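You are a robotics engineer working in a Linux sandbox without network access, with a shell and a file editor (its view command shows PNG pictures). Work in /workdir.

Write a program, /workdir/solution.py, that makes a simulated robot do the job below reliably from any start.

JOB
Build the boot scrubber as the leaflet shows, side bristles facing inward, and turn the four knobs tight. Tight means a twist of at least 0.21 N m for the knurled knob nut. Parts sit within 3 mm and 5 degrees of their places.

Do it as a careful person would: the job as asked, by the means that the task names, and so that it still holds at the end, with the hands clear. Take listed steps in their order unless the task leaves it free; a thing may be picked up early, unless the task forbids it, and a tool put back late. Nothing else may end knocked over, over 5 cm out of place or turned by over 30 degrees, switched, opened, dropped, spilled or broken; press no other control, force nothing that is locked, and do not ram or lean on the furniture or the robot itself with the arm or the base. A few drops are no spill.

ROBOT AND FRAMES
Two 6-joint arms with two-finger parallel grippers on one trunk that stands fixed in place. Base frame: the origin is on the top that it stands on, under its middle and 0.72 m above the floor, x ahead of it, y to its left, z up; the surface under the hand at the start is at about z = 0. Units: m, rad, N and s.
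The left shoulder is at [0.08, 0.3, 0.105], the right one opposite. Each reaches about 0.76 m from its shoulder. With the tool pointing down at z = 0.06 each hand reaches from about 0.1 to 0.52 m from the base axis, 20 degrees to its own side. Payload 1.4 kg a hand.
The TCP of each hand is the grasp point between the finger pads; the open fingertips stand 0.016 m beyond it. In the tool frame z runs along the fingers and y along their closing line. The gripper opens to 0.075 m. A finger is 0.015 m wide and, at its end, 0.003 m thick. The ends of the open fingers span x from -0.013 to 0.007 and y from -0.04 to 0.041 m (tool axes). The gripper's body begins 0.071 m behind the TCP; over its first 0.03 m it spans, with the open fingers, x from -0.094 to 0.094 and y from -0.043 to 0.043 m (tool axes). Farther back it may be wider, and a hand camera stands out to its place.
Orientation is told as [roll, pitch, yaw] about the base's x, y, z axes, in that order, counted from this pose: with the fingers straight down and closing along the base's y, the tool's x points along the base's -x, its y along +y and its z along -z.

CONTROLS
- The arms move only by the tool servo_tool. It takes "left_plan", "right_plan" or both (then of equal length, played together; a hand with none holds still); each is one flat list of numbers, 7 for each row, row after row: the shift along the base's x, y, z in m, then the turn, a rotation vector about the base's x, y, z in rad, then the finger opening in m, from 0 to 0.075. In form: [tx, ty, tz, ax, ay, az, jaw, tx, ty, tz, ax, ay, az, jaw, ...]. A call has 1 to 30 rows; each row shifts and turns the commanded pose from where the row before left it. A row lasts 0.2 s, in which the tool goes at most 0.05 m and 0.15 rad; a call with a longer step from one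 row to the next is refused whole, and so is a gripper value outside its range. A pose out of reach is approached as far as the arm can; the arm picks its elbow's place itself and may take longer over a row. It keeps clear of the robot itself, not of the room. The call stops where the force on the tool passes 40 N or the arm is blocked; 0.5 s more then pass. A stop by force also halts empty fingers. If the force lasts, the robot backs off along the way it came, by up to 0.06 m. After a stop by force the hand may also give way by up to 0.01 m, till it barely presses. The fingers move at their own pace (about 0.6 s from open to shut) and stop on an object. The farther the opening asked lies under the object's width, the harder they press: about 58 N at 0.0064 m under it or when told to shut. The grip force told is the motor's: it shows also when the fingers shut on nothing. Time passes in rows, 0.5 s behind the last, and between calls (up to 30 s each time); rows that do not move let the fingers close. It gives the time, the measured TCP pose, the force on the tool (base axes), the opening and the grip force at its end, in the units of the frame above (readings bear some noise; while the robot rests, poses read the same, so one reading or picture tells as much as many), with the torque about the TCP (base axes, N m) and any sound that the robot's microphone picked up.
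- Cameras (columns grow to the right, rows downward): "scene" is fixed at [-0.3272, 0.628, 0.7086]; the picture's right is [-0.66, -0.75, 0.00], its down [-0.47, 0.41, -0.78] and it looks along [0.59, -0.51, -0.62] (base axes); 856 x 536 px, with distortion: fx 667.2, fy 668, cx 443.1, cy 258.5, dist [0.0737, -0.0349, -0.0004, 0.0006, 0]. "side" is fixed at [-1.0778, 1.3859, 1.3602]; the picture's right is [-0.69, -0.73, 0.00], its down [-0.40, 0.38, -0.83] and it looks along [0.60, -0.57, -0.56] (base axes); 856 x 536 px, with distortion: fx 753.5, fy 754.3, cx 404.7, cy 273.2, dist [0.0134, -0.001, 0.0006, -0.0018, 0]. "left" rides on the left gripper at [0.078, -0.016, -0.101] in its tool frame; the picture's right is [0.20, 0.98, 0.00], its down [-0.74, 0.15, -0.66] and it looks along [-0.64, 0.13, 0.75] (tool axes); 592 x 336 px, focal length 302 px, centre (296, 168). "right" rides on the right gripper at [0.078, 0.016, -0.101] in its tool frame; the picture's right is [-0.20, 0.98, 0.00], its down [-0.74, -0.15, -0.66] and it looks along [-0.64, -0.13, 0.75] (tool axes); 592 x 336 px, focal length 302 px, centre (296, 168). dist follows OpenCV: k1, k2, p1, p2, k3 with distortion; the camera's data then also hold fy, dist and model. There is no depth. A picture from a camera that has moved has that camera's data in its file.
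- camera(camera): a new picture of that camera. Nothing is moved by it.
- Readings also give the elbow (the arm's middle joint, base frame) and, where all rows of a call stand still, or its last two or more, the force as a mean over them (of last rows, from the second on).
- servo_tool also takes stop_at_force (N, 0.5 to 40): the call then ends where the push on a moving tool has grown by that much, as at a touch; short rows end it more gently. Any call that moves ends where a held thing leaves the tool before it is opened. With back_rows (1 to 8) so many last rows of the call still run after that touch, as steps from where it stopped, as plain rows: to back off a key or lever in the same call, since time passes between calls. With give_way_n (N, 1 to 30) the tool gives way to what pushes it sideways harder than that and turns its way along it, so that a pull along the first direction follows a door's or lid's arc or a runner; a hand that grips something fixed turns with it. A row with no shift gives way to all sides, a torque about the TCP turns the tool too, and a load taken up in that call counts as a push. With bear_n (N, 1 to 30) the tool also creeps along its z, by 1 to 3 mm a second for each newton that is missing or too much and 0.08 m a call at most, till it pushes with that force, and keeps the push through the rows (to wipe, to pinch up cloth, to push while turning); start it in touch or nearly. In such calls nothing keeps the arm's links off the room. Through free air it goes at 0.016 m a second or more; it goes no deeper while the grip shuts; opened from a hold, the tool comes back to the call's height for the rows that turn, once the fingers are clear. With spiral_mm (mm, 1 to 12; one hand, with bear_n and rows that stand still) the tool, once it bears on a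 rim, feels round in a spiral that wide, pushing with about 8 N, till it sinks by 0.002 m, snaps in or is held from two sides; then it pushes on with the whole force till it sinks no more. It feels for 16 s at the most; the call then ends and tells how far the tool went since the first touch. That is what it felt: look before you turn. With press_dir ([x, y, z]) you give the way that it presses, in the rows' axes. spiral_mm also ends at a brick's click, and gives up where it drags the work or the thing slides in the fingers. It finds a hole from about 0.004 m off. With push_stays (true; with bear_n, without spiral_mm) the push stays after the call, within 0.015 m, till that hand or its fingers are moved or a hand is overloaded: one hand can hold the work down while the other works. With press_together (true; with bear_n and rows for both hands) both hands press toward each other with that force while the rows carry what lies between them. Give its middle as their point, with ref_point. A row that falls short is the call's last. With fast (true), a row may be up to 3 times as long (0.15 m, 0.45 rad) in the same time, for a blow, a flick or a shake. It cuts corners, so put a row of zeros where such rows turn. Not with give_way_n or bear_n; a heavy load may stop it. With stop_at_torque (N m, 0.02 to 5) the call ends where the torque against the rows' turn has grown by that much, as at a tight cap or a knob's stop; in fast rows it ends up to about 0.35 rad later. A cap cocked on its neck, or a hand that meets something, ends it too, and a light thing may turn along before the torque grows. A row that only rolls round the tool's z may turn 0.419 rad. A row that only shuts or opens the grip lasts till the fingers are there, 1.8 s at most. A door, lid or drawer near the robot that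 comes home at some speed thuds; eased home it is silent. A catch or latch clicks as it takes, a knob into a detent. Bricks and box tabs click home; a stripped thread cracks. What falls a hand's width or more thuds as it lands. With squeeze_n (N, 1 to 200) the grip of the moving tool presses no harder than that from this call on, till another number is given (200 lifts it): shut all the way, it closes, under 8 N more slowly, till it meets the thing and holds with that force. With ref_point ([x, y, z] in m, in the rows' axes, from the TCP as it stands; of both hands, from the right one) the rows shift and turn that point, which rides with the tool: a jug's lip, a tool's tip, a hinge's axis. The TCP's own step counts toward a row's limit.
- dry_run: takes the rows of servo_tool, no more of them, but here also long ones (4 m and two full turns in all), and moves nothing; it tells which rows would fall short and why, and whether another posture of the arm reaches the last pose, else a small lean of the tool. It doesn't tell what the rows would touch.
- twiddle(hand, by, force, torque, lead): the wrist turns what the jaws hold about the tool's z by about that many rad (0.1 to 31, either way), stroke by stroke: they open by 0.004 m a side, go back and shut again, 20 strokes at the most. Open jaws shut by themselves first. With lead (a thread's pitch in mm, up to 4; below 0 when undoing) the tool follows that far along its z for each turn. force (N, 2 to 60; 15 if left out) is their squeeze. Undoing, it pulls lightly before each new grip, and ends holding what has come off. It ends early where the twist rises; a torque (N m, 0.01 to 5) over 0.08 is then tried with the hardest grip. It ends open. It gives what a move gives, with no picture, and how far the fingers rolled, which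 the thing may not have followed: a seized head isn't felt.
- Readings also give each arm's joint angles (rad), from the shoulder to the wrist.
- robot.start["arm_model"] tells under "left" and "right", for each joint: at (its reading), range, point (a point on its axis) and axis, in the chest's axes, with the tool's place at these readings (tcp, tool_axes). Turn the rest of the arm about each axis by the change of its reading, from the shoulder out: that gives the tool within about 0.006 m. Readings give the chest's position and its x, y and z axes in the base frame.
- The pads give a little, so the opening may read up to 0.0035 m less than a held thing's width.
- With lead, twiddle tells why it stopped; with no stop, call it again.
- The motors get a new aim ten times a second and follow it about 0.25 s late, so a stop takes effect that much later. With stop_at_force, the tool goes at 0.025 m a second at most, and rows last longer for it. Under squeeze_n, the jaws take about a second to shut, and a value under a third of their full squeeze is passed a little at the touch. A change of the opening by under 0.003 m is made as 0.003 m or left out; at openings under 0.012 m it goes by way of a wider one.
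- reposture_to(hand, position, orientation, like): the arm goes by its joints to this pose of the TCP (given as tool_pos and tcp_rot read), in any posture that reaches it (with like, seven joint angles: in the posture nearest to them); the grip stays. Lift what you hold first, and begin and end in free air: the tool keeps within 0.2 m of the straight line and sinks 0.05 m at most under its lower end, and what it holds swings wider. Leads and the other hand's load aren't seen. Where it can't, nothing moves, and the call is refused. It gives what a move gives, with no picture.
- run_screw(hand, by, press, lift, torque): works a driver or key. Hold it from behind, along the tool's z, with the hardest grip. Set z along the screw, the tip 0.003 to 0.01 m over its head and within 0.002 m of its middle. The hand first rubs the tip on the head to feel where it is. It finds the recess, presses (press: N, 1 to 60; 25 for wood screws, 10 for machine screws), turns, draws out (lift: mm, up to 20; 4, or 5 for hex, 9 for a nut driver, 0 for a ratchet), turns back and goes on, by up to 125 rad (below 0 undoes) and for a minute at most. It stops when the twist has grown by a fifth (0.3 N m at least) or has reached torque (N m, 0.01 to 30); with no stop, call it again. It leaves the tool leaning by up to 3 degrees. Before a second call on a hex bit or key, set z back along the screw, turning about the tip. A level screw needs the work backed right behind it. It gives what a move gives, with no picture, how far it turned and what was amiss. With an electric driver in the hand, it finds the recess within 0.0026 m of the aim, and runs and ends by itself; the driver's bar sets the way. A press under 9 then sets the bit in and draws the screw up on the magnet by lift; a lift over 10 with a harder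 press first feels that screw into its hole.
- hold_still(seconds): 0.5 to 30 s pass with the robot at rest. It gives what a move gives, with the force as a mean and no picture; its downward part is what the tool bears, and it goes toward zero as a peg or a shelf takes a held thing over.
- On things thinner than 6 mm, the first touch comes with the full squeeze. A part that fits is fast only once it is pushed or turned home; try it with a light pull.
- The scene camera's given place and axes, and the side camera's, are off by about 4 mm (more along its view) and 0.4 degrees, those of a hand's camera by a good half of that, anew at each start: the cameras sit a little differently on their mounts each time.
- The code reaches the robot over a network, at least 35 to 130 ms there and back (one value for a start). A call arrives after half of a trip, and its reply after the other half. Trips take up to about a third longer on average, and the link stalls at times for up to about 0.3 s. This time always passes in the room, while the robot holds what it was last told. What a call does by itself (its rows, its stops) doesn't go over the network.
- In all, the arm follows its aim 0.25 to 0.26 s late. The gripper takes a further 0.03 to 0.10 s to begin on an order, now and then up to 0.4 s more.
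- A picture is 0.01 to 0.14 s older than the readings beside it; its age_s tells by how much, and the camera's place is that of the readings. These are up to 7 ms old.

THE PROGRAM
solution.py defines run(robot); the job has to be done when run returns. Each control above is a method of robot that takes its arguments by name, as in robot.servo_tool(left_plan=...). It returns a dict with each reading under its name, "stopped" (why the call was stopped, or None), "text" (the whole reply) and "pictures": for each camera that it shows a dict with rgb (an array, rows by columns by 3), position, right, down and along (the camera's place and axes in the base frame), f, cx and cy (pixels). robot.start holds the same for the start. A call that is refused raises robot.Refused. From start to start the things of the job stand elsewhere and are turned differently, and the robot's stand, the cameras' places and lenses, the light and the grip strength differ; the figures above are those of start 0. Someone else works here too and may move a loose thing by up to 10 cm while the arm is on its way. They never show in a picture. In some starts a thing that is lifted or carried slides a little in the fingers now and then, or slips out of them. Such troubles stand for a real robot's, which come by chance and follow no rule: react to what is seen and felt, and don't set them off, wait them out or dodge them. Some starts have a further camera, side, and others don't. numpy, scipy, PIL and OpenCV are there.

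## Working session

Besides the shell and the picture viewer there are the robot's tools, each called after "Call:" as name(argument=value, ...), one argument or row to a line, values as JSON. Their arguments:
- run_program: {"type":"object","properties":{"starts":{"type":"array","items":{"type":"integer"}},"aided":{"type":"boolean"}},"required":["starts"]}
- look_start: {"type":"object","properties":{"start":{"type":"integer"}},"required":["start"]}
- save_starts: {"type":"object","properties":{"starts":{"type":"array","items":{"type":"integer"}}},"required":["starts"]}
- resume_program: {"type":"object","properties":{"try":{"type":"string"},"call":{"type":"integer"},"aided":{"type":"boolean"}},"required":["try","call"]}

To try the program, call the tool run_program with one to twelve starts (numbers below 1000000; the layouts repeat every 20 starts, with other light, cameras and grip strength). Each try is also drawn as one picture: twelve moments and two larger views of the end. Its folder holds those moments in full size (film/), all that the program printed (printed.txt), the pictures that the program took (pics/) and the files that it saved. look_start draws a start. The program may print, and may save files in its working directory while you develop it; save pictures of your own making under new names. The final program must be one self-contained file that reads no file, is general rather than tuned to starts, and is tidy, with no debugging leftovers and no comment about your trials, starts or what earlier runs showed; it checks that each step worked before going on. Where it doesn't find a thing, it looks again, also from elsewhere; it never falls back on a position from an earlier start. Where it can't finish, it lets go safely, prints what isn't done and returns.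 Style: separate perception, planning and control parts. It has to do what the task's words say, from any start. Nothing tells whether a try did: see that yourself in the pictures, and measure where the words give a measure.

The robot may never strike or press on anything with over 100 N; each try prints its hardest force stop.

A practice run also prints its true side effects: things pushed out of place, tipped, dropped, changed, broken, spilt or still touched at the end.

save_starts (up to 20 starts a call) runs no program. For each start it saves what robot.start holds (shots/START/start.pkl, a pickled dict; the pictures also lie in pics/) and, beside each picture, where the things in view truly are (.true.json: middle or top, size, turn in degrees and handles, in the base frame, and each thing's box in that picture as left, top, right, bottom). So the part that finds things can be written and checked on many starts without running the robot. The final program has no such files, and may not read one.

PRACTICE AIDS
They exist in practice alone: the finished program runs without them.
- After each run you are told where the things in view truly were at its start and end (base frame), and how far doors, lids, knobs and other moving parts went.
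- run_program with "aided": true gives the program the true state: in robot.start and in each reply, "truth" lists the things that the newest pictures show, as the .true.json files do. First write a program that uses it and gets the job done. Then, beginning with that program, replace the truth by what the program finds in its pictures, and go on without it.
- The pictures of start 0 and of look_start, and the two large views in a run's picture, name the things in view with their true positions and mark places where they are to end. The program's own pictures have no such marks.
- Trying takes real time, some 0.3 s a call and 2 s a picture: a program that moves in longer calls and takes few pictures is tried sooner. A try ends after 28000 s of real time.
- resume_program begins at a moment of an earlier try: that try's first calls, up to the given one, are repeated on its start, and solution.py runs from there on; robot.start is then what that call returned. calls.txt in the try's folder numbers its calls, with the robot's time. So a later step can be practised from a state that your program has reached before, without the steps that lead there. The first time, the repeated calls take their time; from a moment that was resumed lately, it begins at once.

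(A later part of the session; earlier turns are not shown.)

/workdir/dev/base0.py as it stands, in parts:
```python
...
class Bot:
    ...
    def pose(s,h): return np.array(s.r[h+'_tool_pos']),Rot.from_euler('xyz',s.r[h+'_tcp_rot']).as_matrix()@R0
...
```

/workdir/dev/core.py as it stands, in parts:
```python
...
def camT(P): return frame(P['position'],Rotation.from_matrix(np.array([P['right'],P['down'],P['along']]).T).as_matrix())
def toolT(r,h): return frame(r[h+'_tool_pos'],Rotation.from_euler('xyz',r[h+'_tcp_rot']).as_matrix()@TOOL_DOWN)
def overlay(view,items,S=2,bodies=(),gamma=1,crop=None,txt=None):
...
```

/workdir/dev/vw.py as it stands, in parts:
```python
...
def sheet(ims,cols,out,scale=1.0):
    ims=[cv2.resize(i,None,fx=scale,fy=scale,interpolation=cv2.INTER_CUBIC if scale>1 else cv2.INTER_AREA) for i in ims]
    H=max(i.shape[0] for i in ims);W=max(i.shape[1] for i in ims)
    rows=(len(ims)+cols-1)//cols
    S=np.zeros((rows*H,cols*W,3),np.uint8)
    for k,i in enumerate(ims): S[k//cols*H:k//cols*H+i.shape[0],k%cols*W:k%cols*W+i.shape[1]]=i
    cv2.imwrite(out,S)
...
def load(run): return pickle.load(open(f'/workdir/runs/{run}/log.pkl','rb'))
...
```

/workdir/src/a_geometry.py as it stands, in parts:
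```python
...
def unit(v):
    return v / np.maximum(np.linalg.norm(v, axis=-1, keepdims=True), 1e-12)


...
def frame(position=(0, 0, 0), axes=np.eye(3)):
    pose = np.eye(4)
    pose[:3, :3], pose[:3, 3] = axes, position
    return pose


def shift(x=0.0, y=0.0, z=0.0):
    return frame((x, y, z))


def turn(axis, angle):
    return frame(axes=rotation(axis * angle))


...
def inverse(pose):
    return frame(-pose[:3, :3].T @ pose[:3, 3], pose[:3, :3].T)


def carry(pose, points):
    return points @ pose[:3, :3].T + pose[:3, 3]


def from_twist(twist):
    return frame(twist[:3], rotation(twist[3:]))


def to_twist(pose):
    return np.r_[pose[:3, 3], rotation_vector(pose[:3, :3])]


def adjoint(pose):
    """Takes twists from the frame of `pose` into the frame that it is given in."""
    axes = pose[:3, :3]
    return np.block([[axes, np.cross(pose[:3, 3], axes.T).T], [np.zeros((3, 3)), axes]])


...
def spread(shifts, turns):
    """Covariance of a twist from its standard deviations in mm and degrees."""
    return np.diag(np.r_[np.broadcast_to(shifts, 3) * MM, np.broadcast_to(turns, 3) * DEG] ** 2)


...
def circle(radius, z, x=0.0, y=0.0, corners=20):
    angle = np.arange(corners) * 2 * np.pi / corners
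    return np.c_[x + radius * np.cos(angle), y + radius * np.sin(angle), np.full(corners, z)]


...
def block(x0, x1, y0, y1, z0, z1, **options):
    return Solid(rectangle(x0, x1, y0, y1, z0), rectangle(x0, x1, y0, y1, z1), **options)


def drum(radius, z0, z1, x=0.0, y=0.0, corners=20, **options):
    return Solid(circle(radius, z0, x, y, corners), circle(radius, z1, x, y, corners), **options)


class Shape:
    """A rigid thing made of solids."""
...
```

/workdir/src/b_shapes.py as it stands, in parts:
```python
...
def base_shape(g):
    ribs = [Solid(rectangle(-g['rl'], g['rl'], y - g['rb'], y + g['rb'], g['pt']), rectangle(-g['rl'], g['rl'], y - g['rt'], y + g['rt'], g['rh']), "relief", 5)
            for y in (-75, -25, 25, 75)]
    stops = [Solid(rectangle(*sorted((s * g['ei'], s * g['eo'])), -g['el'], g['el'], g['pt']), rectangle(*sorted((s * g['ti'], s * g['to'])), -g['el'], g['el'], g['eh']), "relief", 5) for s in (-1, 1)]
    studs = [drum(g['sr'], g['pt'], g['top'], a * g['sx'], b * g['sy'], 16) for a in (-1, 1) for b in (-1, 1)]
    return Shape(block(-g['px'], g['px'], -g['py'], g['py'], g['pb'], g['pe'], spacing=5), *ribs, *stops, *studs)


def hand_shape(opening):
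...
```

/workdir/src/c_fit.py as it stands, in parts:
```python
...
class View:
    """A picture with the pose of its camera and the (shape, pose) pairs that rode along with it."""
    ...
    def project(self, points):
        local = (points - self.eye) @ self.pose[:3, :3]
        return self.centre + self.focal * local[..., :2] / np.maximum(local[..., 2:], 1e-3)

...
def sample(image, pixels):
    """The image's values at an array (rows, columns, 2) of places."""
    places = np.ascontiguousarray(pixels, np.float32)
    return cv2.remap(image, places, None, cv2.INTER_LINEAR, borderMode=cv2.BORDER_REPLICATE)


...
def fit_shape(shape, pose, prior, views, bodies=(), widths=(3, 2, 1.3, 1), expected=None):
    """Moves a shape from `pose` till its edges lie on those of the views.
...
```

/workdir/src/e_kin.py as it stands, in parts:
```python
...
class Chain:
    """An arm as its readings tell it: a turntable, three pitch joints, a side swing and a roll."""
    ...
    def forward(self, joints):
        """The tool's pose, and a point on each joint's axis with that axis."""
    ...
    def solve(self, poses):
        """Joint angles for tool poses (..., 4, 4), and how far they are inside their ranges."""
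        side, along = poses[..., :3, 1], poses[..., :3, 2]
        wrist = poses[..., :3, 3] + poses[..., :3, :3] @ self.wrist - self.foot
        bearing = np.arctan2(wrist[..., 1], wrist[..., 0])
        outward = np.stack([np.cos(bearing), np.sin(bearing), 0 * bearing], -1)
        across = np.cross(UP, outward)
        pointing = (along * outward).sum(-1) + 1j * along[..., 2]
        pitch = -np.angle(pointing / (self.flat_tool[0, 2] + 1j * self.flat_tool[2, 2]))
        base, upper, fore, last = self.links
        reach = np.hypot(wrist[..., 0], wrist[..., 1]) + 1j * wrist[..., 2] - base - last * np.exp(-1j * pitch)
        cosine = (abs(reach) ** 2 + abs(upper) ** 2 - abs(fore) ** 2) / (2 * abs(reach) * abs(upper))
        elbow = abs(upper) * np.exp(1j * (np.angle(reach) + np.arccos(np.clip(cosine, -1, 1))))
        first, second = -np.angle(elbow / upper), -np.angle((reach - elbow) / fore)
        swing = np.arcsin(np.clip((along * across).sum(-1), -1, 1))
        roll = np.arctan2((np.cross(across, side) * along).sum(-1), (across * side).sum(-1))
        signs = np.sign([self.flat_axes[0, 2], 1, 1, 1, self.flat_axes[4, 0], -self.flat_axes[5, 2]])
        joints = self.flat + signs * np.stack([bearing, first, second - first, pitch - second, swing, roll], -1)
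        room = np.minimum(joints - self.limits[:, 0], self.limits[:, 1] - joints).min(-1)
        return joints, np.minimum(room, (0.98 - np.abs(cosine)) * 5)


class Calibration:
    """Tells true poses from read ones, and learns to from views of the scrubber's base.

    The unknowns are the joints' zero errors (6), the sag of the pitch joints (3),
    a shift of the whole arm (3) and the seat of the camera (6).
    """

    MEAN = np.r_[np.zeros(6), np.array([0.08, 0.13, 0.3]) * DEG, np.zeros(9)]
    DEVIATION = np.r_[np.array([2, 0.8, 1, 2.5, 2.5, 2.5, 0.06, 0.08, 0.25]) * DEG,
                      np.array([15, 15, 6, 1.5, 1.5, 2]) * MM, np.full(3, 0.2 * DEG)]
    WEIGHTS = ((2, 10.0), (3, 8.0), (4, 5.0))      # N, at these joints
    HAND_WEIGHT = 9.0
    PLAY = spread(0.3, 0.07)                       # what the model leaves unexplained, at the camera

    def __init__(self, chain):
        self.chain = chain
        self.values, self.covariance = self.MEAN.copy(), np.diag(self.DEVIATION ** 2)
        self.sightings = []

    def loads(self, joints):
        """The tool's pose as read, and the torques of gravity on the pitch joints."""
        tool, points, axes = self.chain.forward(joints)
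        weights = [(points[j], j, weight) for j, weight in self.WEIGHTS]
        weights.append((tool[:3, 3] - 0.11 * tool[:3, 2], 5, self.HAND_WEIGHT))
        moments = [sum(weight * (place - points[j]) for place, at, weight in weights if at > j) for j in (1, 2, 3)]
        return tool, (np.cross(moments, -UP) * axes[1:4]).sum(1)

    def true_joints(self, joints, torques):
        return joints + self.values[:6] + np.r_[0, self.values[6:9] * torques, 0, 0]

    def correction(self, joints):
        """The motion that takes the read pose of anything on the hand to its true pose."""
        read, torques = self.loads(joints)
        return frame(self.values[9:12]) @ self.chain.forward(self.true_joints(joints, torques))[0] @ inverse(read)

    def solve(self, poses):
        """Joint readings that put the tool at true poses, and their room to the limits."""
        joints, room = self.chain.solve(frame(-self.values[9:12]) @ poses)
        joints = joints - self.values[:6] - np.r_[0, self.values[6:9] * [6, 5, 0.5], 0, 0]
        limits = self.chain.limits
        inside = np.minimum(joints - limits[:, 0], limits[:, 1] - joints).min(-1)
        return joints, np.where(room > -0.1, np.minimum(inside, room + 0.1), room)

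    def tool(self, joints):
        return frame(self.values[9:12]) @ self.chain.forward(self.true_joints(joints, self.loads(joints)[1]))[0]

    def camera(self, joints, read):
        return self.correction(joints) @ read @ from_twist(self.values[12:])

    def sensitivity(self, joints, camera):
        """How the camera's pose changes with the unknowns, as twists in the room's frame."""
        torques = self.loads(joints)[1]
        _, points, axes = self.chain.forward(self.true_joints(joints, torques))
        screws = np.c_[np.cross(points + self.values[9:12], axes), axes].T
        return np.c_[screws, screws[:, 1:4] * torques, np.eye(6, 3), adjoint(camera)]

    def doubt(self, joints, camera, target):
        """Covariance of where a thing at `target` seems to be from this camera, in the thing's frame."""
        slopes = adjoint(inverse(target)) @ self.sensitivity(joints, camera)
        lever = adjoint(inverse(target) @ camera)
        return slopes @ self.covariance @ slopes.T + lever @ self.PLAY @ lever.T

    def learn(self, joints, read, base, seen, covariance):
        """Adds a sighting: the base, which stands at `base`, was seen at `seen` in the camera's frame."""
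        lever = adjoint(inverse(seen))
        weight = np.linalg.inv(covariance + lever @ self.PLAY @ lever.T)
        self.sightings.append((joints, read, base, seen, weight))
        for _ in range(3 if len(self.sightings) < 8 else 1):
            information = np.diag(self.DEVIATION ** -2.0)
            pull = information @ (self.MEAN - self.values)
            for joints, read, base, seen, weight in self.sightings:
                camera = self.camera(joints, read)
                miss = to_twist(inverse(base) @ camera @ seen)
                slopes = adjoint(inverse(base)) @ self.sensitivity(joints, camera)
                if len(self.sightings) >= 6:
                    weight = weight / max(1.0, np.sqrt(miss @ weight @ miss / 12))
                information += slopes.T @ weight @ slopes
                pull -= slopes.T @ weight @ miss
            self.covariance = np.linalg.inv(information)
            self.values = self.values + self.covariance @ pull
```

```bash
cd /workdir/dev; cat > cal2.py <<'E'
from geo2 import *
from scipy.optimize import least_squares
g,_=pickle.load(open('geo2.pkl','rb')); g['pb']=0; S=base_shape(g)
out=[]
for d in D:
    f=fit_shape(S,d['P'],spread(10,3),[d['v']],widths=(2,1.3,1,1))
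    if f.support<0.7: continue
    LG=load(f"004_start{d['s']}") if not out or out[-1]['s']!=d['s'] else LG
    h=d['h']; nh=d['l']['nh']
    qp=np.array((LG['hist'][nh-2] if nh>1 else LG['start'])[h+'_joint angles'])[JOINTS]
    out.append(dict(s=d['s'],h=h,q=d['q'],qp=qp,read=d['read'],B=d['B'],seen=inverse(d['v'].pose)@f.pose,I=f.information,model=LG['start']['arm_model'][h],age=d['l']['pic']['age_s'],tool=toolT(d['l']['r'],h)))
pickle.dump(out,open('cal2.pkl','wb'))
print(len(out)); print(np.median([np.sqrt(np.diag(np.linalg.inv(o['I'])))/[MM,MM,MM,DEG,DEG,DEG] for o in out],0))
E
python cal2.py
cat > cal3.py <<'E'
from core import *
O=pickle.load(open('cal2.pkl','rb'))
sc=np.array([MM]*3+[DEG]*3)
groups={}
for o in O: groups.setdefault((o['s'],o['h']),[]).append(o)
for k,G in groups.items():
    c=Calibration(Chain(G[0]['model'],np.array([0,0,.105])))
    for o in G: c.learn(o['q'],o['read'],o['B'],o['seen'],np.linalg.inv(o['I']))
    mount=from_twist(np.mean([to_twist(inverse(o['tool'])@o['read']) for o in G],0))
    for o in G:
        C=c.camera(o['q'],o['read']); o['C']=C
        o['miss']=to_twist(inverse(o['B'])@C@o['seen']); A=adjoint(inverse(o['B'])); J=A@c.sensitivity(o['q'],C)
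        o['miss']=o['miss']+J@(c.MEAN*0-c.values); o['J']=J; o['tau']=c.loads(o['q'])[1]
        o['lever']=adjoint(inverse(o['seen'])); 
        o['dread']=A@adjoint(C)@to_twist(inverse(o['read'])@o['tool']@mount)
        o['dq']=A@adjoint(C)@to_twist(inverse(o['read'])@c.chain.forward(o['q'])[0]@mount)
        _,pts,ax=c.chain.forward(o['q']); o['links']=A[:,:3]@unit(np.diff(np.vstack([pts[1:4],o['tool'][:3,3]]),axis=0)).T
        # tilts of axes
        cols=[]
        for j in range(6):
            u=unit(np.cross(ax[j],ax[j-1] if j in(1,4,5) else (pts[j]-pts[j-1] if j else Y_AXIS))); 
            for w in(u,np.cross(ax[j],u)): cols.append(np.r_[np.cross(pts[j],w),w])
        o['tilts']=A@np.array(cols).T
def evidence(extra,play=(0.15,0.03),jn=0.03,mult=1,fix=None,verbose=False):
    tot=0;E=[];X=[]
    for k,G in groups.items():
        J=np.vstack([np.c_[(o['J']*Calibration.DEVIATION),extra(o)] for o in G]); y=np.concatenate([o['miss']+o['J']@Calibration.MEAN+(fix(o) if fix else 0) for o in G])
        N=np.zeros((len(y),)*2)
        for i,o in enumerate(G): N[6*i:6*i+6,6*i:6*i+6]=np.linalg.inv(o['I'])*mult+o['lever']@spread(*play)@o['lever'].T+(o['J'][:,:6]*(jn*DEG)**2)@o['J'][:,:6].T
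        K=J@J.T+N; Ki=np.linalg.inv(K); tot+=-.5*y@Ki@y-.5*np.linalg.slogdet(K)[1]
        for i in range(len(G)):
            s=slice(6*i,6*i+6); E.append(np.linalg.solve(Ki[s,s],(Ki@y)[s])/sc)
        X.append(-(J.T@Ki@y)[18:])
    if verbose: print(np.array(X))
    return round(tot,1),np.sqrt(np.mean(np.square(E),0))
none=lambda o:np.zeros((6,0))
if __name__=='__main__':
    for mult in(.25,1,3):
      for jn in(0.01,0.03,0.06,0.1): print(mult,jn,evidence(none,jn=jn,mult=mult))
    ex={'dir':lambda o:o['J'][:,:6]*np.sign(o['q']-o['qp'])*0.1*DEG,'sgn':lambda o:o['J'][:,1:4]*np.tanh(o['tau']/.05)*0.2*DEG,'gain':lambda o:o['J'][:,:6]*o['q']*0.005,
     'ripple':lambda o:np.c_[o['J'][:,:6]*np.sin(o['q']),o['J'][:,:6]*np.cos(o['q'])]*0.3*DEG,'ripple2':lambda o:np.c_[o['J'][:,:6]*np.sin(2*o['q']),o['J'][:,:6]*np.cos(2*o['q'])]*0.2*DEG,'links':lambda o:o['links']*MM,'tilts':lambda o:o['tilts']*.2*DEG,
     'focal':lambda o:(np.r_[(inverse(o['seen']))[:3,2]*o['seen'][2,3],0,0,0]*0.005)[:,None],'basetilt':lambda o:np.eye(6)[:,3:5]*.3*DEG}
    print('base',evidence(none,jn=.05))
    for n,f in ex.items(): print(n,evidence(f,jn=.05))
    for a in(.5,1): print('toolread',a,evidence(none,jn=.05,fix=lambda o:a*o['dread']),'qread',evidence(none,jn=.05,fix=lambda o:a*o['dq']))
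E
python cal3.py
```

```text
112
[0.142 0.114 0.259 0.097 0.092 0.051]
0.25 0.01 (np.float64(1327.6), array([1.08 , 1.155, 1.242, 0.216, 0.203, 0.166]))
0.25 0.03 (np.float64(2544.5), array([1.096, 1.179, 1.464, 0.222, 0.187, 0.166]))
0.25 0.06 (np.float64(3286.7), array([1.16 , 1.262, 1.731, 0.248, 0.188, 0.167]))
0.25 0.1 (np.float64(3579.4), array([1.216, 1.337, 1.904, 0.271, 0.197, 0.167]))
1 0.01 (np.float64(2637.8), array([1.051, 1.073, 1.077, 0.229, 0.237, 0.162]))
1 0.03 (np.float64(3263.4), array([1.053, 1.094, 1.211, 0.217, 0.21 , 0.164]))
1 0.06 (np.float64(3615.6), array([1.08 , 1.132, 1.423, 0.219, 0.191, 0.165]))
1 0.1 (np.float64(3718.4), array([1.129, 1.195, 1.63 , 0.235, 0.187, 0.165]))
3 0.01 (np.float64(3174.8), array([1.029, 0.995, 0.986, 0.251, 0.277, 0.161]))
3 0.03 (np.float64(3523.6), array([1.035, 1.042, 1.074, 0.226, 0.237, 0.162]))
3 0.06 (np.float64(3716.8), array([1.044, 1.079, 1.217, 0.212, 0.206, 0.163]))
3 0.1 (np.float64(3743.4), array([1.071, 1.113, 1.385, 0.213, 0.191, 0.164]))
base (np.float64(3545.5), array([1.069, 1.117, 1.357, 0.217, 0.195, 0.165]))
dir (np.float64(3612.4), array([1.22 , 1.093, 1.456, 0.23 , 0.208, 0.149]))
sgn (np.float64(3547.0), array([1.081, 1.133, 1.379, 0.22 , 0.198, 0.164]))
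gain (np.float64(3563.0), array([1.089, 1.162, 1.374, 0.214, 0.179, 0.183]))
ripple (np.float64(3565.1), array([1.109, 1.165, 1.401, 0.215, 0.189, 0.188]))
ripple2 (np.float64(3555.9), array([1.184, 1.221, 1.488, 0.22 , 0.205, 0.202]))
links (np.float64(3550.6), array([1.069, 1.139, 1.363, 0.216, 0.195, 0.164]))
tilts (np.float64(3847.6), array([0.9  , 0.802, 0.627, 0.145, 0.144, 0.14 ]))
focal (np.float64(3545.8), array([1.062, 1.123, 1.372, 0.217, 0.195, 0.165]))
basetilt (np.float64(3872.5), array([0.878, 0.75 , 0.566, 0.141, 0.145, 0.138]))
toolread 0.5 (np.float64(3538.0), array([1.068, 1.129, 1.339, 0.216, 0.199, 0.167])) qread (np.float64(3546.6), array([1.061, 1.131, 1.364, 0.222, 0.196, 0.16 ]))
toolread 1 (np.float64(3493.2), array([1.098, 1.168, 1.334, 0.22 , 0.207, 0.175])) qread (np.float64(3502.9), array([1.103, 1.181, 1.396, 0.23 , 0.202, 0.162]))
```

```bash
cd /workdir/dev; cat > cal4.py <<'E'
from cal3 import *
bt=lambda o:np.eye(6)[:,3:5]*1*DEG
print(evidence(bt,jn=.05,verbose=True))
for mult in(.5,1,3):
  for jn in(0.01,0.03,0.06,0.1): print(mult,jn,evidence(bt,jn=jn,mult=mult))
ex={'dir':lambda o:o['J'][:,:6]*np.sign(o['q']-o['qp'])*0.1*DEG,'sgn':lambda o:o['J'][:,1:4]*np.tanh(o['tau']/.05)*0.2*DEG,'gain':lambda o:o['J'][:,:6]*o['q']*0.005,
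     'ripple':lambda o:np.c_[o['J'][:,:6]*np.sin(o['q']),o['J'][:,:6]*np.cos(o['q'])]*0.3*DEG,'ripple2':lambda o:np.c_[o['J'][:,:6]*np.sin(2*o['q']),o['J'][:,:6]*np.cos(2*o['q'])]*0.2*DEG,'links':lambda o:o['links']*MM,'tilts':lambda o:o['tilts']*.2*DEG,
     'focal':lambda o:(np.r_[(inverse(o['seen']))[:3,2]*o['seen'][2,3],0,0,0]*0.005)[:,None]}
for n,f in ex.items(): print(n,evidence(lambda o:np.c_[bt(o),f(o)],jn=.04,verbose=n=='dir'))
print(evidence(bt,jn=.04))
for a in(.5,1): print('toolread',a,evidence(bt,jn=.04,fix=lambda o:a*o['dread']),'qread',evidence(bt,jn=.04,fix=lambda o:a*o['dq']))
E
python cal4.py
```

```text
[[ 0.335 -0.721]
 [-0.539 -0.333]
 [-0.005 -1.029]
 [-0.559 -1.034]
 [ 0.226 -0.272]
 [-0.307 -1.202]
 [ 0.244 -0.897]
 [-0.264 -0.908]]
(np.float64(3885.8), array([0.888, 0.733, 0.537, 0.138, 0.144, 0.14 ]))
0.5 0.01 (np.float64(3318.8), array([0.88 , 0.724, 0.498, 0.138, 0.144, 0.141]))
0.5 0.03 (np.float64(3696.8), array([0.883, 0.73 , 0.523, 0.138, 0.143, 0.14 ]))
0.5 0.06 (np.float64(3870.9), array([0.902, 0.742, 0.572, 0.139, 0.147, 0.14 ]))
0.5 0.1 (np.float64(3867.3), array([0.938, 0.754, 0.634, 0.14 , 0.153, 0.14 ]))
1 0.01 (np.float64(3515.5), array([0.882, 0.725, 0.497, 0.139, 0.147, 0.141]))
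1 0.03 (np.float64(3784.1), array([0.881, 0.727, 0.512, 0.138, 0.144, 0.14 ]))
1 0.06 (np.float64(3900.6), array([0.894, 0.736, 0.55 , 0.138, 0.145, 0.14 ]))
1 0.1 (np.float64(3875.9), array([0.923, 0.748, 0.603, 0.139, 0.15 , 0.139]))
3 0.01 (np.float64(3667.5), array([0.898, 0.729, 0.514, 0.141, 0.153, 0.141]))
3 0.03 (np.float64(3818.1), array([0.886, 0.729, 0.508, 0.139, 0.147, 0.141]))
3 0.06 (np.float64(3872.8), array([0.889, 0.734, 0.527, 0.138, 0.146, 0.14 ]))
3 0.1 (np.float64(3831.4), array([0.91 , 0.749, 0.569, 0.138, 0.148, 0.139]))
[[ 0.311 -0.811 -0.997  0.55   0.608  0.039 -0.078 -0.498]
 [-0.518 -0.45  -1.429 -0.22  -0.104 -0.26  -0.557 -0.657]
 [-0.093 -1.09  -1.005  0.008  0.428  0.322 -0.534  0.442]
 [-0.531 -1.089 -1.311 -0.436 -0.315 -0.211 -0.315 -0.802]
 [ 0.118 -0.373 -0.957  0.135  0.528 -0.083 -0.615  0.055]
 [-0.329 -1.348 -1.269 -0.281 -0.07   0.493 -0.515  0.018]
 [ 0.175 -0.958 -1.137  0.209  0.378  0.061 -0.546 -0.807]
 [-0.272 -0.944 -0.583  0.415  0.481  0.078 -0.448 -0.79 ]]
dir (np.float64(3962.5), array([0.706, 0.645, 0.525, 0.144, 0.141, 0.086]))
sgn (np.float64(3848.8), array([0.884, 0.74 , 0.54 , 0.139, 0.147, 0.14 ]))
gain (np.float64(3868.6), array([0.894, 0.757, 0.538, 0.137, 0.131, 0.143]))
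ripple (np.float64(3868.6), array([0.913, 0.768, 0.541, 0.141, 0.138, 0.147]))
ripple2 (np.float64(3855.0), array([0.983, 0.775, 0.569, 0.138, 0.146, 0.157]))
links (np.float64(3852.9), array([0.879, 0.754, 0.533, 0.136, 0.145, 0.14 ]))
tilts (np.float64(3871.2), array([0.908, 0.759, 0.495, 0.134, 0.142, 0.143]))
focal (np.float64(3851.4), array([0.88 , 0.734, 0.529, 0.138, 0.144, 0.14 ]))
(np.float64(3851.0), array([0.883, 0.73 , 0.524, 0.138, 0.144, 0.14 ]))
toolread 0.5 (np.float64(3857.3), array([0.892, 0.731, 0.492, 0.132, 0.149, 0.139])) qread (np.float64(3858.5), array([0.902, 0.734, 0.517, 0.14 , 0.145, 0.135]))
toolread 1 (np.float64(3819.7), array([0.936, 0.776, 0.495, 0.134, 0.158, 0.143])) qread (np.float64(3810.6), array([0.976, 0.795, 0.572, 0.148, 0.154, 0.138]))
```

```bash
cd /workdir; python - <<'E'
s=open('src/e_kin.py').read()
a=s.index('class Calibration:')
s=s[:a]+'''class Calibration:
    """Tells true poses from read ones, and learns to from views of the scrubber's base.

    The unknowns are the joints' zero errors (6), the sag of the pitch joints (3),
    the seat of the arm's foot (6) and the seat of the camera (6).
    """

    MEAN = np.r_[np.zeros(6), np.array([0.06, 0.11, 0.1]) * DEG, np.zeros(12)]
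    DEVIATION = np.sqrt(np.r_[np.square(np.array([2, 0.8, 1, 2.5, 2.5, 2.5, 0.04, 0.06, 0.15]) * DEG),
                              np.diag(spread((15, 15, 6), (0.5, 0.9, 0.1))), np.diag(spread((1.5, 1.5, 2.5), 0.25))])
    WEIGHTS = ((2, 10.0), (3, 8.0), (4, 5.0))      # N, at these joints
    HAND_WEIGHT = 9.0
    PLAY = np.array([0.11, 0.04, 0.04, 0.05, 0.07, 0.08]) * DEG     # of the joints
    JITTER = spread(0.15, 0.03)                                     # of the camera's readings

    def __init__(self, chain):
        self.chain = chain
        self.values, self.covariance = self.MEAN.copy(), np.diag(self.DEVIATION ** 2)
        self.sightings = []

    @property
    def seat(self):
        return frame(self.chain.foot) @ from_twist(self.values[9:15]) @ frame(-self.chain.foot)

    def torques(self, joints):
        """The torques of gravity on the pitch joints."""
        tool, points, axes = self.chain.forward(joints)
        weights = [(points[j], j, weight) for j, weight in self.WEIGHTS]
        weights.append((tool[:3, 3] - 0.11 * tool[:3, 2], 5, self.HAND_WEIGHT))
        moments = [sum(weight * (place - points[j]) for place, at, weight in weights if at > j) for j in (1, 2, 3)]
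        return (np.cross(moments, -UP) * axes[1:4]).sum(1)

    def errors(self, torques):
        return self.values[:6] + np.r_[0, self.values[6:9] * torques, 0, 0]

    def correction(self, joints):
        """The motion that takes the read pose of anything on the hand to its true pose."""
        true = self.chain.forward(joints + self.errors(self.torques(joints)))[0]
        return self.seat @ true @ inverse(self.chain.forward(joints)[0])

    def solve(self, poses):
        """Rough joint readings that put the tool at true poses, and their room to the limits."""
        joints, stretch = self.chain.solve(inverse(self.seat) @ poses)
        joints = joints - self.errors(np.array([6, 5, 0.5]))
        limits = self.chain.limits
        return joints, np.minimum(np.minimum(joints - limits[:, 0], limits[:, 1] - joints).min(-1), stretch)

    def reading(self, pose):
        """What the tool's pose reads when it truly is at `pose`."""
        joints = self.chain.solve(inverse(self.seat) @ pose)[0]
        return self.chain.forward(joints - self.errors(self.torques(joints - self.values[:6])))[0]

    def camera(self, joints, read):
        return self.correction(joints) @ read @ from_twist(self.values[15:])

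    def sensitivity(self, joints, camera, target):
        """How a thing at `target` seems to move, in its own frame, with the unknowns and by chance."""
        torques = self.torques(joints)
        _, points, axes = self.chain.forward(joints + self.errors(torques))
        screws = adjoint(self.seat) @ np.c_[np.cross(points, axes), axes].T
        slopes = adjoint(inverse(target)) @ np.c_[screws, screws[:, 1:4] * torques,
                                                  adjoint(frame(self.chain.foot)), adjoint(camera)]
        play, lever = slopes[:, :6] * self.PLAY, slopes[:, 15:]
        return slopes, play @ play.T + lever @ self.JITTER @ lever.T

    def doubt(self, joints, camera, target):
        """Covariance of where a thing at `target` seems to be from this camera, in the thing's frame."""
        slopes, chance = self.sensitivity(joints, camera, target)
        return slopes @ self.covariance @ slopes.T + chance

    def learn(self, joints, read, base, seen, covariance):
        """Adds a sighting: the base, which stands at `base`, was seen at `seen` in the camera's frame."""
        self.sightings.append((joints, read, base, seen, covariance))
        for _ in range(3 if len(self.sightings) < 8 else 1):
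            information = np.diag(self.DEVIATION ** -2.0)
            pull = information @ (self.MEAN - self.values)
            for joints, read, base, seen, covariance in self.sightings:
                camera = self.camera(joints, read)
                miss = to_twist(inverse(base) @ camera @ seen)
                slopes, chance = self.sensitivity(joints, camera, base)
                weight = np.linalg.inv(covariance + chance)
                if len(self.sightings) >= 6:
                    weight /= max(1.0, miss @ weight @ miss / 15)
                information += slopes.T @ weight @ slopes
                pull -= slopes.T @ weight @ miss
            self.covariance = np.linalg.inv(information)
            self.values = self.values + self.covariance @ pull


'''
s=s.replace('''        """Joint angles for tool poses (..., 4, 4), and how far they are inside their ranges."""''','''        """Joint angles for tool poses (..., 4, 4), and how far the elbow is from being stretched."""''')
s=s.replace('''        room = np.minimum(joints - self.limits[:, 0], self.limits[:, 1] - joints).min(-1)
        return joints, np.minimum(room, (0.98 - np.abs(cosine)) * 5)''','''        return joints, (0.98 - np.abs(cosine)) * 5''')
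open('src/e_kin.py','w').write(s)
E
cd dev; cat > cal5.py <<'E'
from core import *
O=pickle.load(open('cal2.pkl','rb'))
sc=np.array([MM]*3+[DEG]*3)
groups={}
for o in O: groups.setdefault((o['s'],o['h']),[]).append(o)
cal={}
for k,G in groups.items():
    c=Calibration(Chain(G[0]['model'],np.array([0,0,.105]))); t=time.time()
    for o in G: c.learn(o['q'],o['read'],o['B'],o['seen'],np.linalg.inv(o['I']))
    E=[to_twist(inverse(o['B'])@c.camera(o['q'],o['read'])@o['seen'])/sc for o in G]
    print(k,np.sqrt(np.mean(np.square(E),0)),'\n  off',c.values[:9]/DEG,'foot',c.values[9:15]/sc,'cam',c.values[15:]/sc,round(time.time()-t,2))
    cal[k]=c.values
    o=G[3]; T=c.correction(o['q'])@o['tool']; print('  roundtrip',to_twist(inverse(c.reading(T))@o['tool'])/sc)
print(np.sqrt(np.diag(c.covariance))[15:]/sc)
pickle.dump(cal,open('cal.pkl','wb'))
E
python cal5.py; cat ../shots/0/pics/000_scene.true.json | head -c 1500; ls ../shots/0 ../shots/0/pics; cat ../runs/005_start0/printed.txt | tail -30 | cut -c1-250
```

```text
(0, 'left') [0.653 0.595 0.299 0.088 0.134 0.116] 
  off [-0.69  -0.309  0.299  0.419 -2.046  1.013  0.047  0.096  0.048] foot [ 4.378  2.757 -2.265  0.308 -0.718  0.002] cam [ 2.206  0.854  3.175 -0.154  0.045 -0.152] 0.43
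  roundtrip [-0.048  0.031 -0.002  0.003 -0.003  0.002]
(0, 'right') [0.732 0.636 0.499 0.108 0.099 0.146] 
  off [-0.031 -0.109 -0.648  3.351 -0.39   2.798  0.017  0.083  0.07 ] foot [13.311 -2.964 -3.271 -0.567 -0.393 -0.   ] cam [-0.816  0.913 -0.792  0.067 -0.115  0.003] 0.32
  roundtrip [-0.014 -0.01  -0.003 -0.    -0.003 -0.002]
(1, 'left') [0.666 0.612 0.356 0.135 0.122 0.109] 
  off [ 0.336 -0.006 -0.529 -2.442  1.26   0.059  0.06   0.096  0.03 ] foot [-9.429 -2.654 -3.429  0.009 -1.046 -0.001] cam [-0.476 -2.102  0.722 -0.332  0.066  0.095] 0.3
  roundtrip [-0.004  0.025  0.029 -0.002  0.001  0.001]
(1, 'right') [0.804 0.605 0.338 0.056 0.103 0.155] 
  off [ 0.19   0.623 -0.679 -3.225 -0.97   2.612  0.016  0.08  -0.021] foot [-12.617  -7.234   0.667  -0.605  -1.126   0.   ] cam [ 0.742  0.321  4.218 -0.01   0.032  0.014] 0.28
  roundtrip [-0.065  0.02  -0.023 -0.005 -0.008 -0.002]
(2, 'left') [0.69  0.574 0.307 0.112 0.118 0.102] 
  off [ 0.027 -0.544 -0.516 -0.535  0.155 -0.681  0.033  0.096 -0.023] foot [-2.141 -0.833 -3.715  0.188 -0.264 -0.   ] cam [ 1.704  1.552 -1.999 -0.037  0.054 -0.081] 0.32
  roundtrip [ 0.022 -0.026  0.01   0.     0.002  0.004]
(2, 'right') [0.586 0.623 0.596 0.084 0.078 0.138] 
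  off [ 0.456  0.449 -0.362  1.688  1.733  1.11   0.025  0.089  0.056] foot [ 7.23   0.569 -3.421 -0.332 -1.287  0.001] cam [-0.968  0.402 -1.239 -0.034 -0.072  0.027] 0.19
  roundtrip [-0.036  0.045  0.024 -0.005 -0.002  0.006]
(16, 'left') [0.806 0.685 0.345 0.167 0.144 0.14 ] 
  off [ 0.304  0.17  -0.277  0.423  0.846  1.736  0.032  0.081  0.05 ] foot [ 3.078  1.057 -3.406  0.222 -0.922 -0.001] cam [-0.659  2.215 -1.949  0.125 -0.229 -0.174] 0.3
  roundtrip [-0.031  0.04   0.003 -0.001 -0.002  0.002]
(16, 'right') [0.725 0.465 0.372 0.106 0.101 0.119] 
  off [ 0.507  0.341 -0.711  0.255  1.405 -3.165  0.025  0.124 -0.02 ] foot [ 1.448  2.626 -1.954 -0.233 -0.945  0.001] cam [-1.412 -0.984 -2.179 -0.105 -0.022  0.04 ] 0.21
  roundtrip [ 0.021 -0.021 -0.018  0.    -0.002  0.003]
[0.534 0.503 0.657 0.043 0.157 0.179]
{"time_s": 0.0, "things": [{"name": "scrubber base", "centre": [0.325, 0.058, 0.064], "size": [0.25, 0.26, 0.128], "yaw": -90.0, "tilt": 0, "foot_top_z": [0.0, 0.129], "box": [335, 157, 550, 335]}, {"name": "red sole brush", "centre": [0.28, 0.233, 0.029], "size": [0.04, 0.21, 0.04], "yaw": -90.0, "tilt": 0, "foot_top_z": [0.009, 0.049], "box": [322, 275, 376, 341]}, {"name": "red sole brush", "centre": [0.28, 0.301, 0.029], "size": [0.04, 0.21, 0.04], "yaw": -90.0, "tilt": 0, "foot_top_z": [0.009, 0.049], "box": [282, 294, 384, 394]}, {"name": "red sole brush", "centre": [0.28, 0.369, 0.029], "size": [0.04, 0.21, 0.04], "yaw": -90.0, "tilt": 0, "foot_top_z": [0.009, 0.049], "box": [241, 314, 347, 422]}, {"name": "scraper bar", "centre": [0.28, 0.434, 0.023], "size": [0.228, 0.024, 0.028], "yaw": 0.0, "tilt": 0, "foot_top_z": [0.009, 0.037], "box": [202, 340, 303, 452]}, {"name": "scraper bar", "centre": [0.28, 0.49, 0.023], "size": [0.228, 0.024, 0.028], "yaw":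 0.0, "tilt": 0, "foot_top_z": [0.009, 0.037], "box": [162, 358, 263, 480]}, {"name": "spacer sleeve", "centre": [0.509, 0.372, 0.009], "size": [0.02, 0.02, 0.024], "yaw": 93.0, "tilt": 90, "foot_top_z": [-0.004, 0.022], "box": [205, 277, 224, 295]}, {"name": "spacer sleeve", "centre": [0.507, 0.333, 0.009], "size": [0.02, 0.02, 0.024], "yaw": -98.0, "tilt": 90, "foot_top_z": [-0.004, 0.022], "box": [229, 268, 247, 285]}, {"name": "spacer sleeve", "centre": [0.416, 0.376, 0.021], "size": [0.02, 0.02, 0.024], "yaw": 26.../shots/0:
pics
start.pkl

../shots/0/pics:
000_left.json
000_left.png
000_left.true.json
000_right.json
000_right.png
000_right.true.json
000_scene.json
000_scene.png
000_scene.true.json
000_side.json
000_side.png
000_side.true.json
unreach right [0.3, -0.08, 0.25] ([0.3, -0.08, 0.25], np.float64(2.520245965752548e-08), np.float64(-0.14219692357008618))
```

```bash
cd /workdir/dev; python - <<'E'
import json
for t in json.load(open('../shots/0/pics/000_scene.true.json'))['things']: print(t['name'],t['centre'],t['yaw'],t['tilt'],t['size'])
E
cat > geo3.py <<'E'
from core import *
cal=pickle.load(open('cal.pkl','rb'))
def views(run,s=0):
    LG=load(run); C={}
    for h in('left','right'):
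        C[h]=Calibration(Chain(LG['start']['arm_model'][h],np.array([0,0,.105]))); C[h].values=cal[s,h]
    V=[]
    for l in LG['log']:
        h=l['cam']; q=np.array(l['r'][h+'_joint angles'])[JOINTS]; c=C[h]
        tool=c.correction(q)@toolT(l['r'],h)
        v=View(l['pic'],c.camera(q,camT(l['pic'])),[(hand_shape(l['r'][h+'_opening']),tool)]); v.tool=tool; v.l=l
        v.tools={k:C[k].correction(np.array(l['r'][k+'_joint angles'])[JOINTS])@toolT(l['r'],k) for k in C}
        V.append(v)
    return V
def sole(g): return Shape(block(-g['l'],g['l'],-g['w'],g['w'],0,g['h']),block(-g['bl'],g['bl'],-g['bw'],g['bw'],g['h'],40,look='blurred'))
def bar(g): return Shape(block(-g['l'],g['l'],-g['w'],g['w'],0,g['h']),block(-g['bl'],g['bl'],-g['bw'],g['bw'],g['h'],g['bh']),*[drum(g['r'],0,g['h'],s*g['hx'],look='opening') for s in(-1,1)])
def sleeve(g): return Shape(drum(g['R'],0,g['h'],corners=24),drum(g['r'],0,g['h'],look='bore'))
def side(g): return Shape(block(-g['l'],g['l'],-g['w'],g['w'],0,g['h']),block(-g['bl'],g['bl'],g['w'],40,4,28,look='blurred'),*[drum(g['r'],0,g['h'],s*g['hx'],look='bore') for s in(-1,1)])
def knob(g): return Shape(drum(g['R'],g['z'],g['h'],corners=24,look='dark'),drum(g['r'],0,g['z'],look='dark'))
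G=dict(sole=dict(l=105,w=20,h=12,bl=70,bw=17),bar=dict(l=114,w=12,h=3,bl=70,bw=1.5,bh=28,r=5.5,hx=100),sleeve=dict(R=10,h=24,r=4.5),side=dict(l=103,w=12,h=32,bl=65,r=5,hx=85),knob=dict(R=16,z=14,h=26,r=9))
flip=turn(UP,np.pi)
TH=[('sole',shift(.28,y,.009)) for y in(.233,.301,.369)]+[('bar',shift(.28,y,.009)) for y in(.434,.49)]+[('sleeve',shift(.416,.376,.009)),('sleeve',shift(.457,.503,.009))]
TH+=[('side',shift(.28,-.124+.014,.009)@flip),('side',shift(.28,-.204-.014,.009)),('side',shift(.28,-.284+.014,.009)@flip),('side',shift(.28,-.364-.014,.009))]+[('knob',shift(.445,y,.009)) for y in(-.132,-.202)]
if __name__=='__main__':
    V=views('005_start0')
    items=[(globals()[k](G[k]),P) for k,P in TH]
    sheet([overlay(V[i],items,1.5,txt=i) for i in(15,16,18,20,22,24,25,28)],2,'../v/a.png')
E
python geo3.py
```

```text
scrubber base [0.325, 0.058, 0.064] -90.0 0 [0.25, 0.26, 0.128]
red sole brush [0.28, 0.233, 0.029] -90.0 0 [0.04, 0.21, 0.04]
red sole brush [0.28, 0.301, 0.029] -90.0 0 [0.04, 0.21, 0.04]
red sole brush [0.28, 0.369, 0.029] -90.0 0 [0.04, 0.21, 0.04]
scraper bar [0.28, 0.434, 0.023] 0.0 0 [0.228, 0.024, 0.028]
scraper bar [0.28, 0.49, 0.023] 0.0 0 [0.228, 0.024, 0.028]
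spacer sleeve [0.509, 0.372, 0.009] 93.0 90 [0.02, 0.02, 0.024]
spacer sleeve [0.507, 0.333, 0.009] -98.0 90 [0.02, 0.02, 0.024]
spacer sleeve [0.416, 0.376, 0.021] 26.0 0 [0.02, 0.02, 0.024]
spacer sleeve [0.457, 0.503, 0.021] -119.0 0 [0.02, 0.02, 0.024]
blue side brush [0.28, -0.124, 0.025] -90.0 0 [0.052, 0.206, 0.032]
blue side brush [0.28, -0.204, 0.025] 90.0 0 [0.052, 0.206, 0.032]
yellow side brush [0.28, -0.284, 0.025] -90.0 0 [0.052, 0.206, 0.032]
yellow side brush [0.28, -0.364, 0.025] 90.0 0 [0.052, 0.206, 0.032]
knurled knob nut [0.445, -0.132, 0.022] -90.0 0 [0.033, 0.033, 0.026]
knurled knob nut [0.445, -0.202, 0.022] -90.0 0 [0.033, 0.033, 0.026]
```

View /workdir/v/a.png

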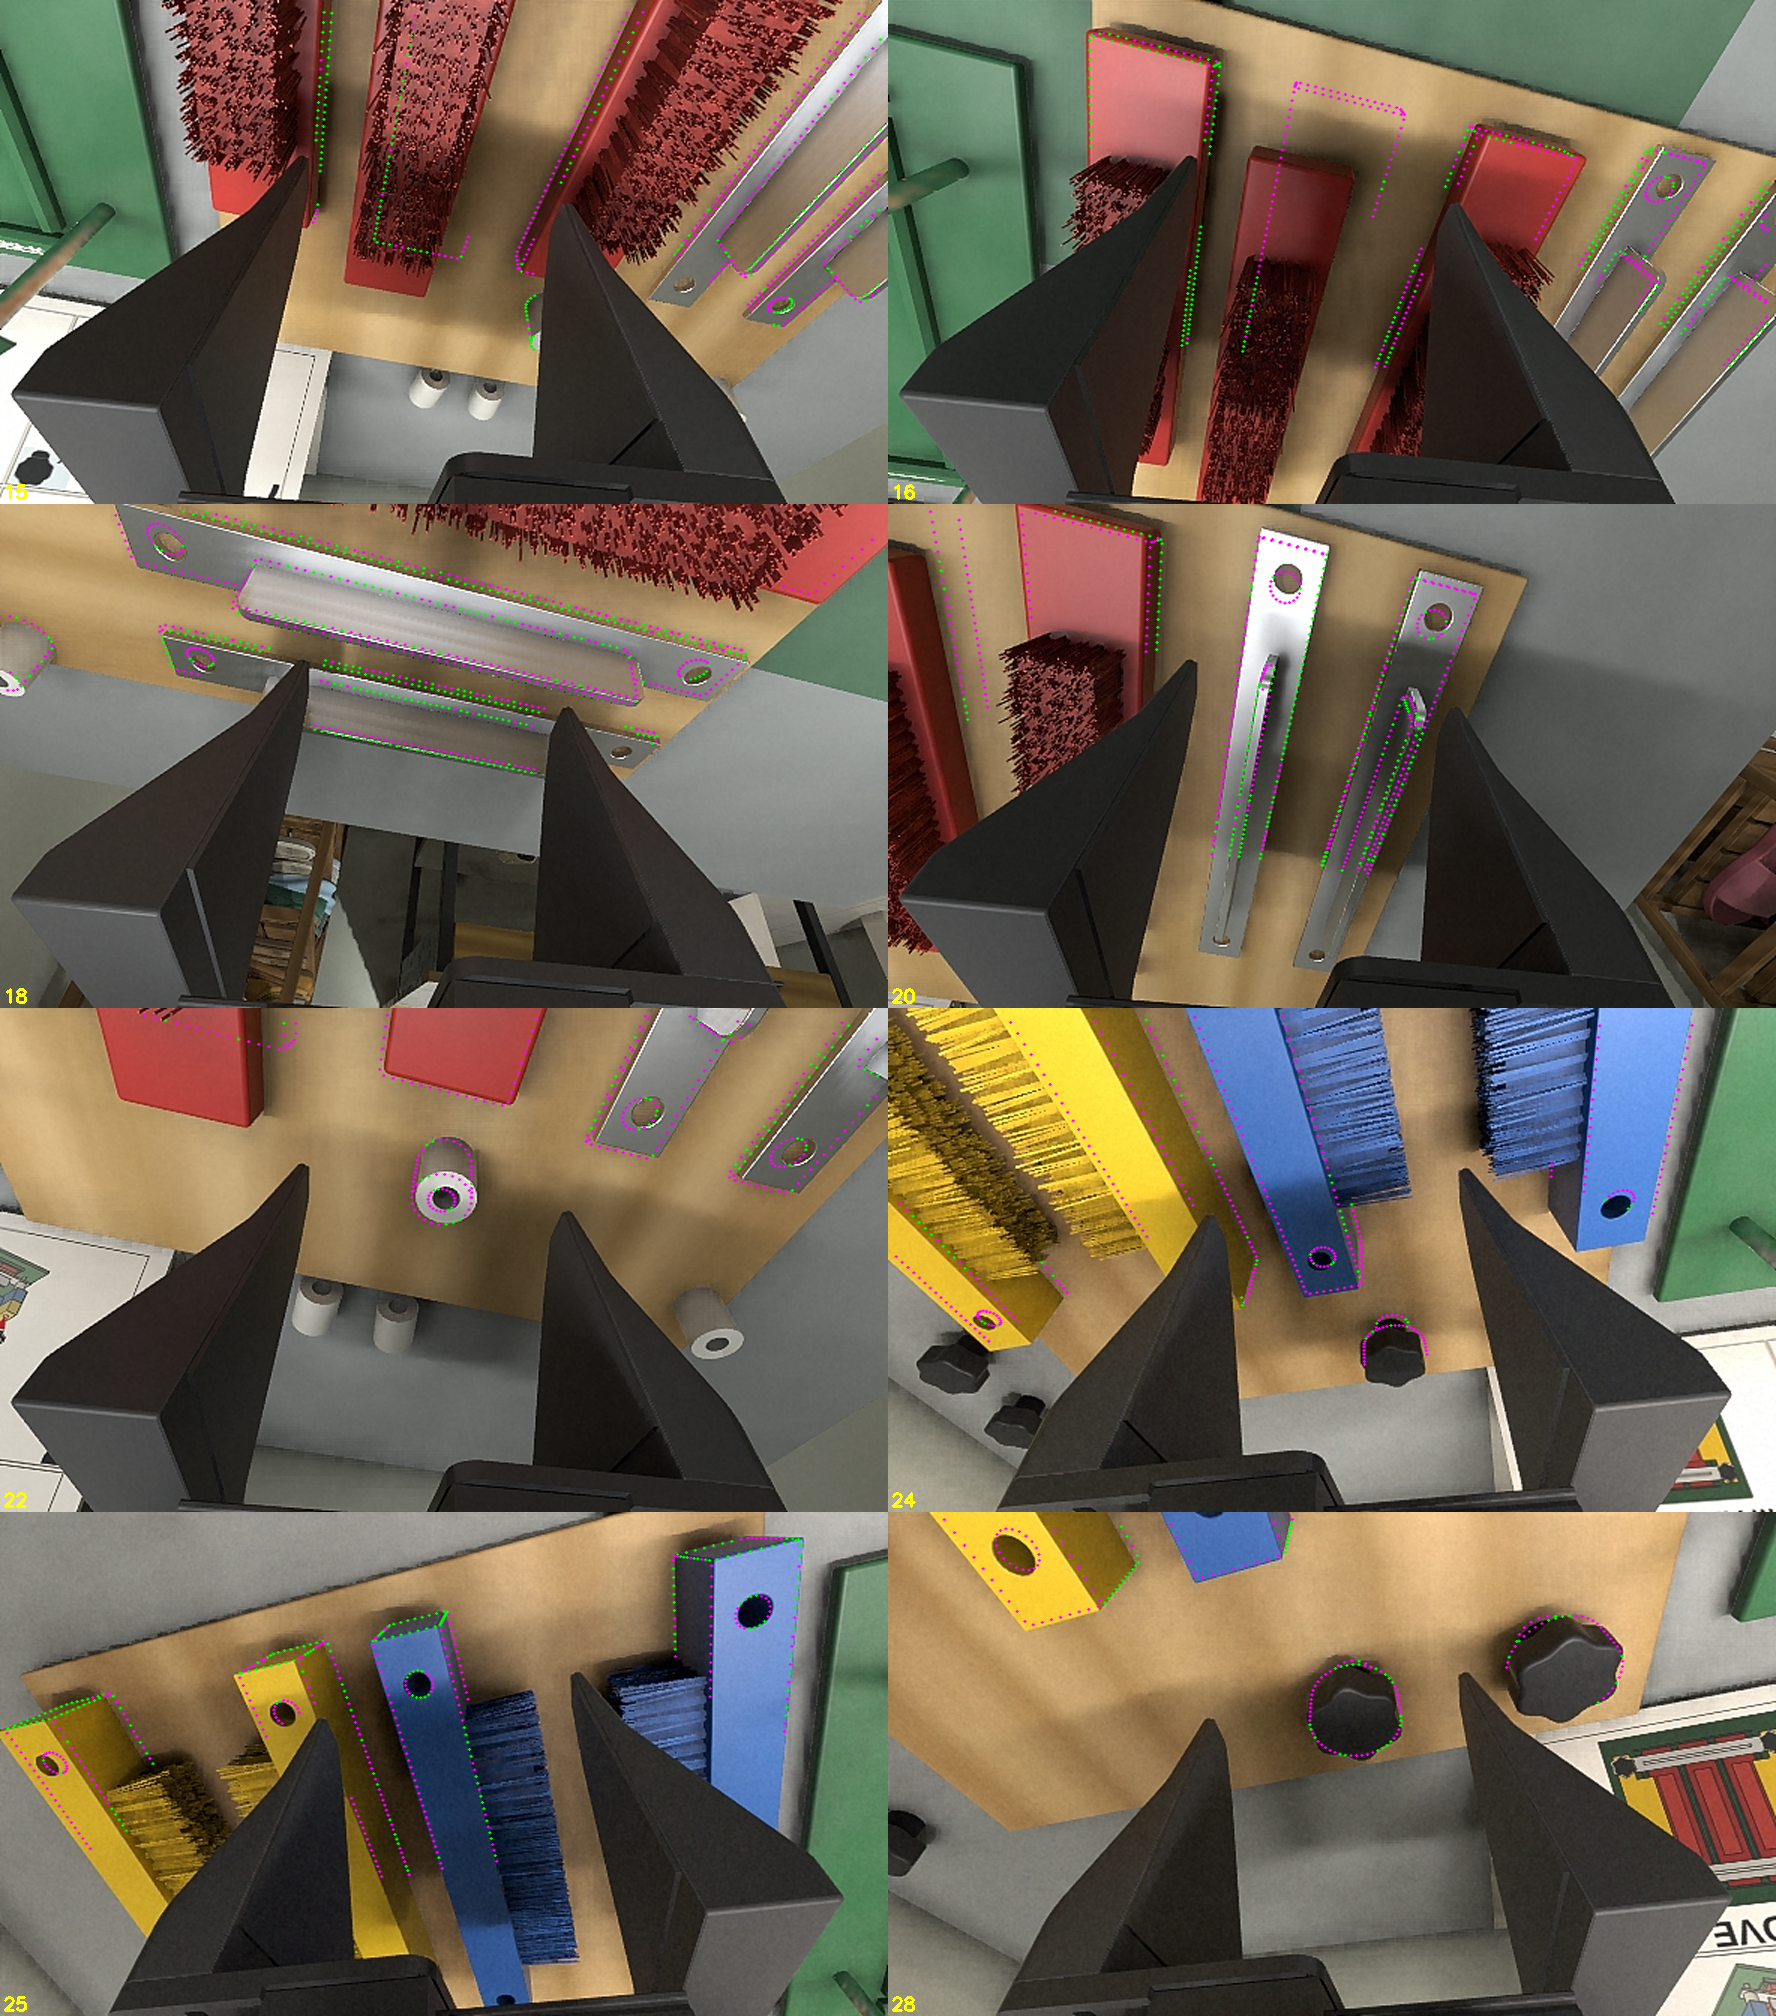

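```bash
cd /workdir/dev; cat > t4.py <<'E'
from geo3 import *
V=views('006_start0')
print([(i,v.l['cam'],v.l['tag'],v.l['r']['left_opening']) for i,v in enumerate(V)])
ims=[]
for i in (0,1,2,3,10,11):
    v=V[i]; T=v.tools['left']
    # orthographic-like rectification on the plane through the tool axis facing the camera
    e=carry(inverse(T),v.eye); ax=0 if abs(e[1])>abs(e[0]) else 1
    a=np.arange(-130,130,.45); z=np.arange(-200,30,.45); A,Z=np.meshgrid(a,z)
    P=np.zeros(A.shape+(3,)); P[...,ax]=A; P[...,2]=Z
    im=sample(v.image,v.project(carry(T,P*MM)))[:,:,::-1]; im=np.clip(255*(im/255)**.55,0,255).astype(np.uint8).copy()
    for k in range(-120,121,20): 
        x=int((k+130)/.45); cv2.line(im,(x,0),(x,6),(0,255,255)); cv2.putText(im,str(k),(x-10,18),0,.35,(0,255,255))
        for m in range(-180,30,20): cv2.circle(im,(x,int((m+200)/.45)),1,(0,255,255),-1)
    for m in range(-180,30,20): cv2.putText(im,str(m),(0,int((m+200)/.45)+4),0,.35,(0,255,255))
    cv2.putText(im,f'{i} {"xy"[ax]} eye {np.round(e/MM)}',(40,im.shape[0]-5),0,.5,(0,0,255),1)
    ims.append(im)
sheet(ims,3,'../v/a.png')
E
python t4.py
```

```text
[(0, 'right', 'grip', 0.0749), (1, 'right', 'grip', 0.0749), (2, 'right', 'grip', 0.0749), (3, 'right', 'grip', 0.0749), (4, 'left', 'own', 0.0749), (5, 'right', 'grip', 0.0304), (6, 'right', 'grip', 0.0304), (7, 'right', 'grip', 0.0304), (8, 'right', 'grip', 0.0304), (9, 'left', 'own', 0.0304), (10, 'right', 'grip', 0.0), (11, 'right', 'grip', 0.0), (12, 'right', 'grip', 0.0), (13, 'right', 'grip', 0.0), (14, 'left', 'own', 0.0), (15, 'left', '', 0.0)]
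```

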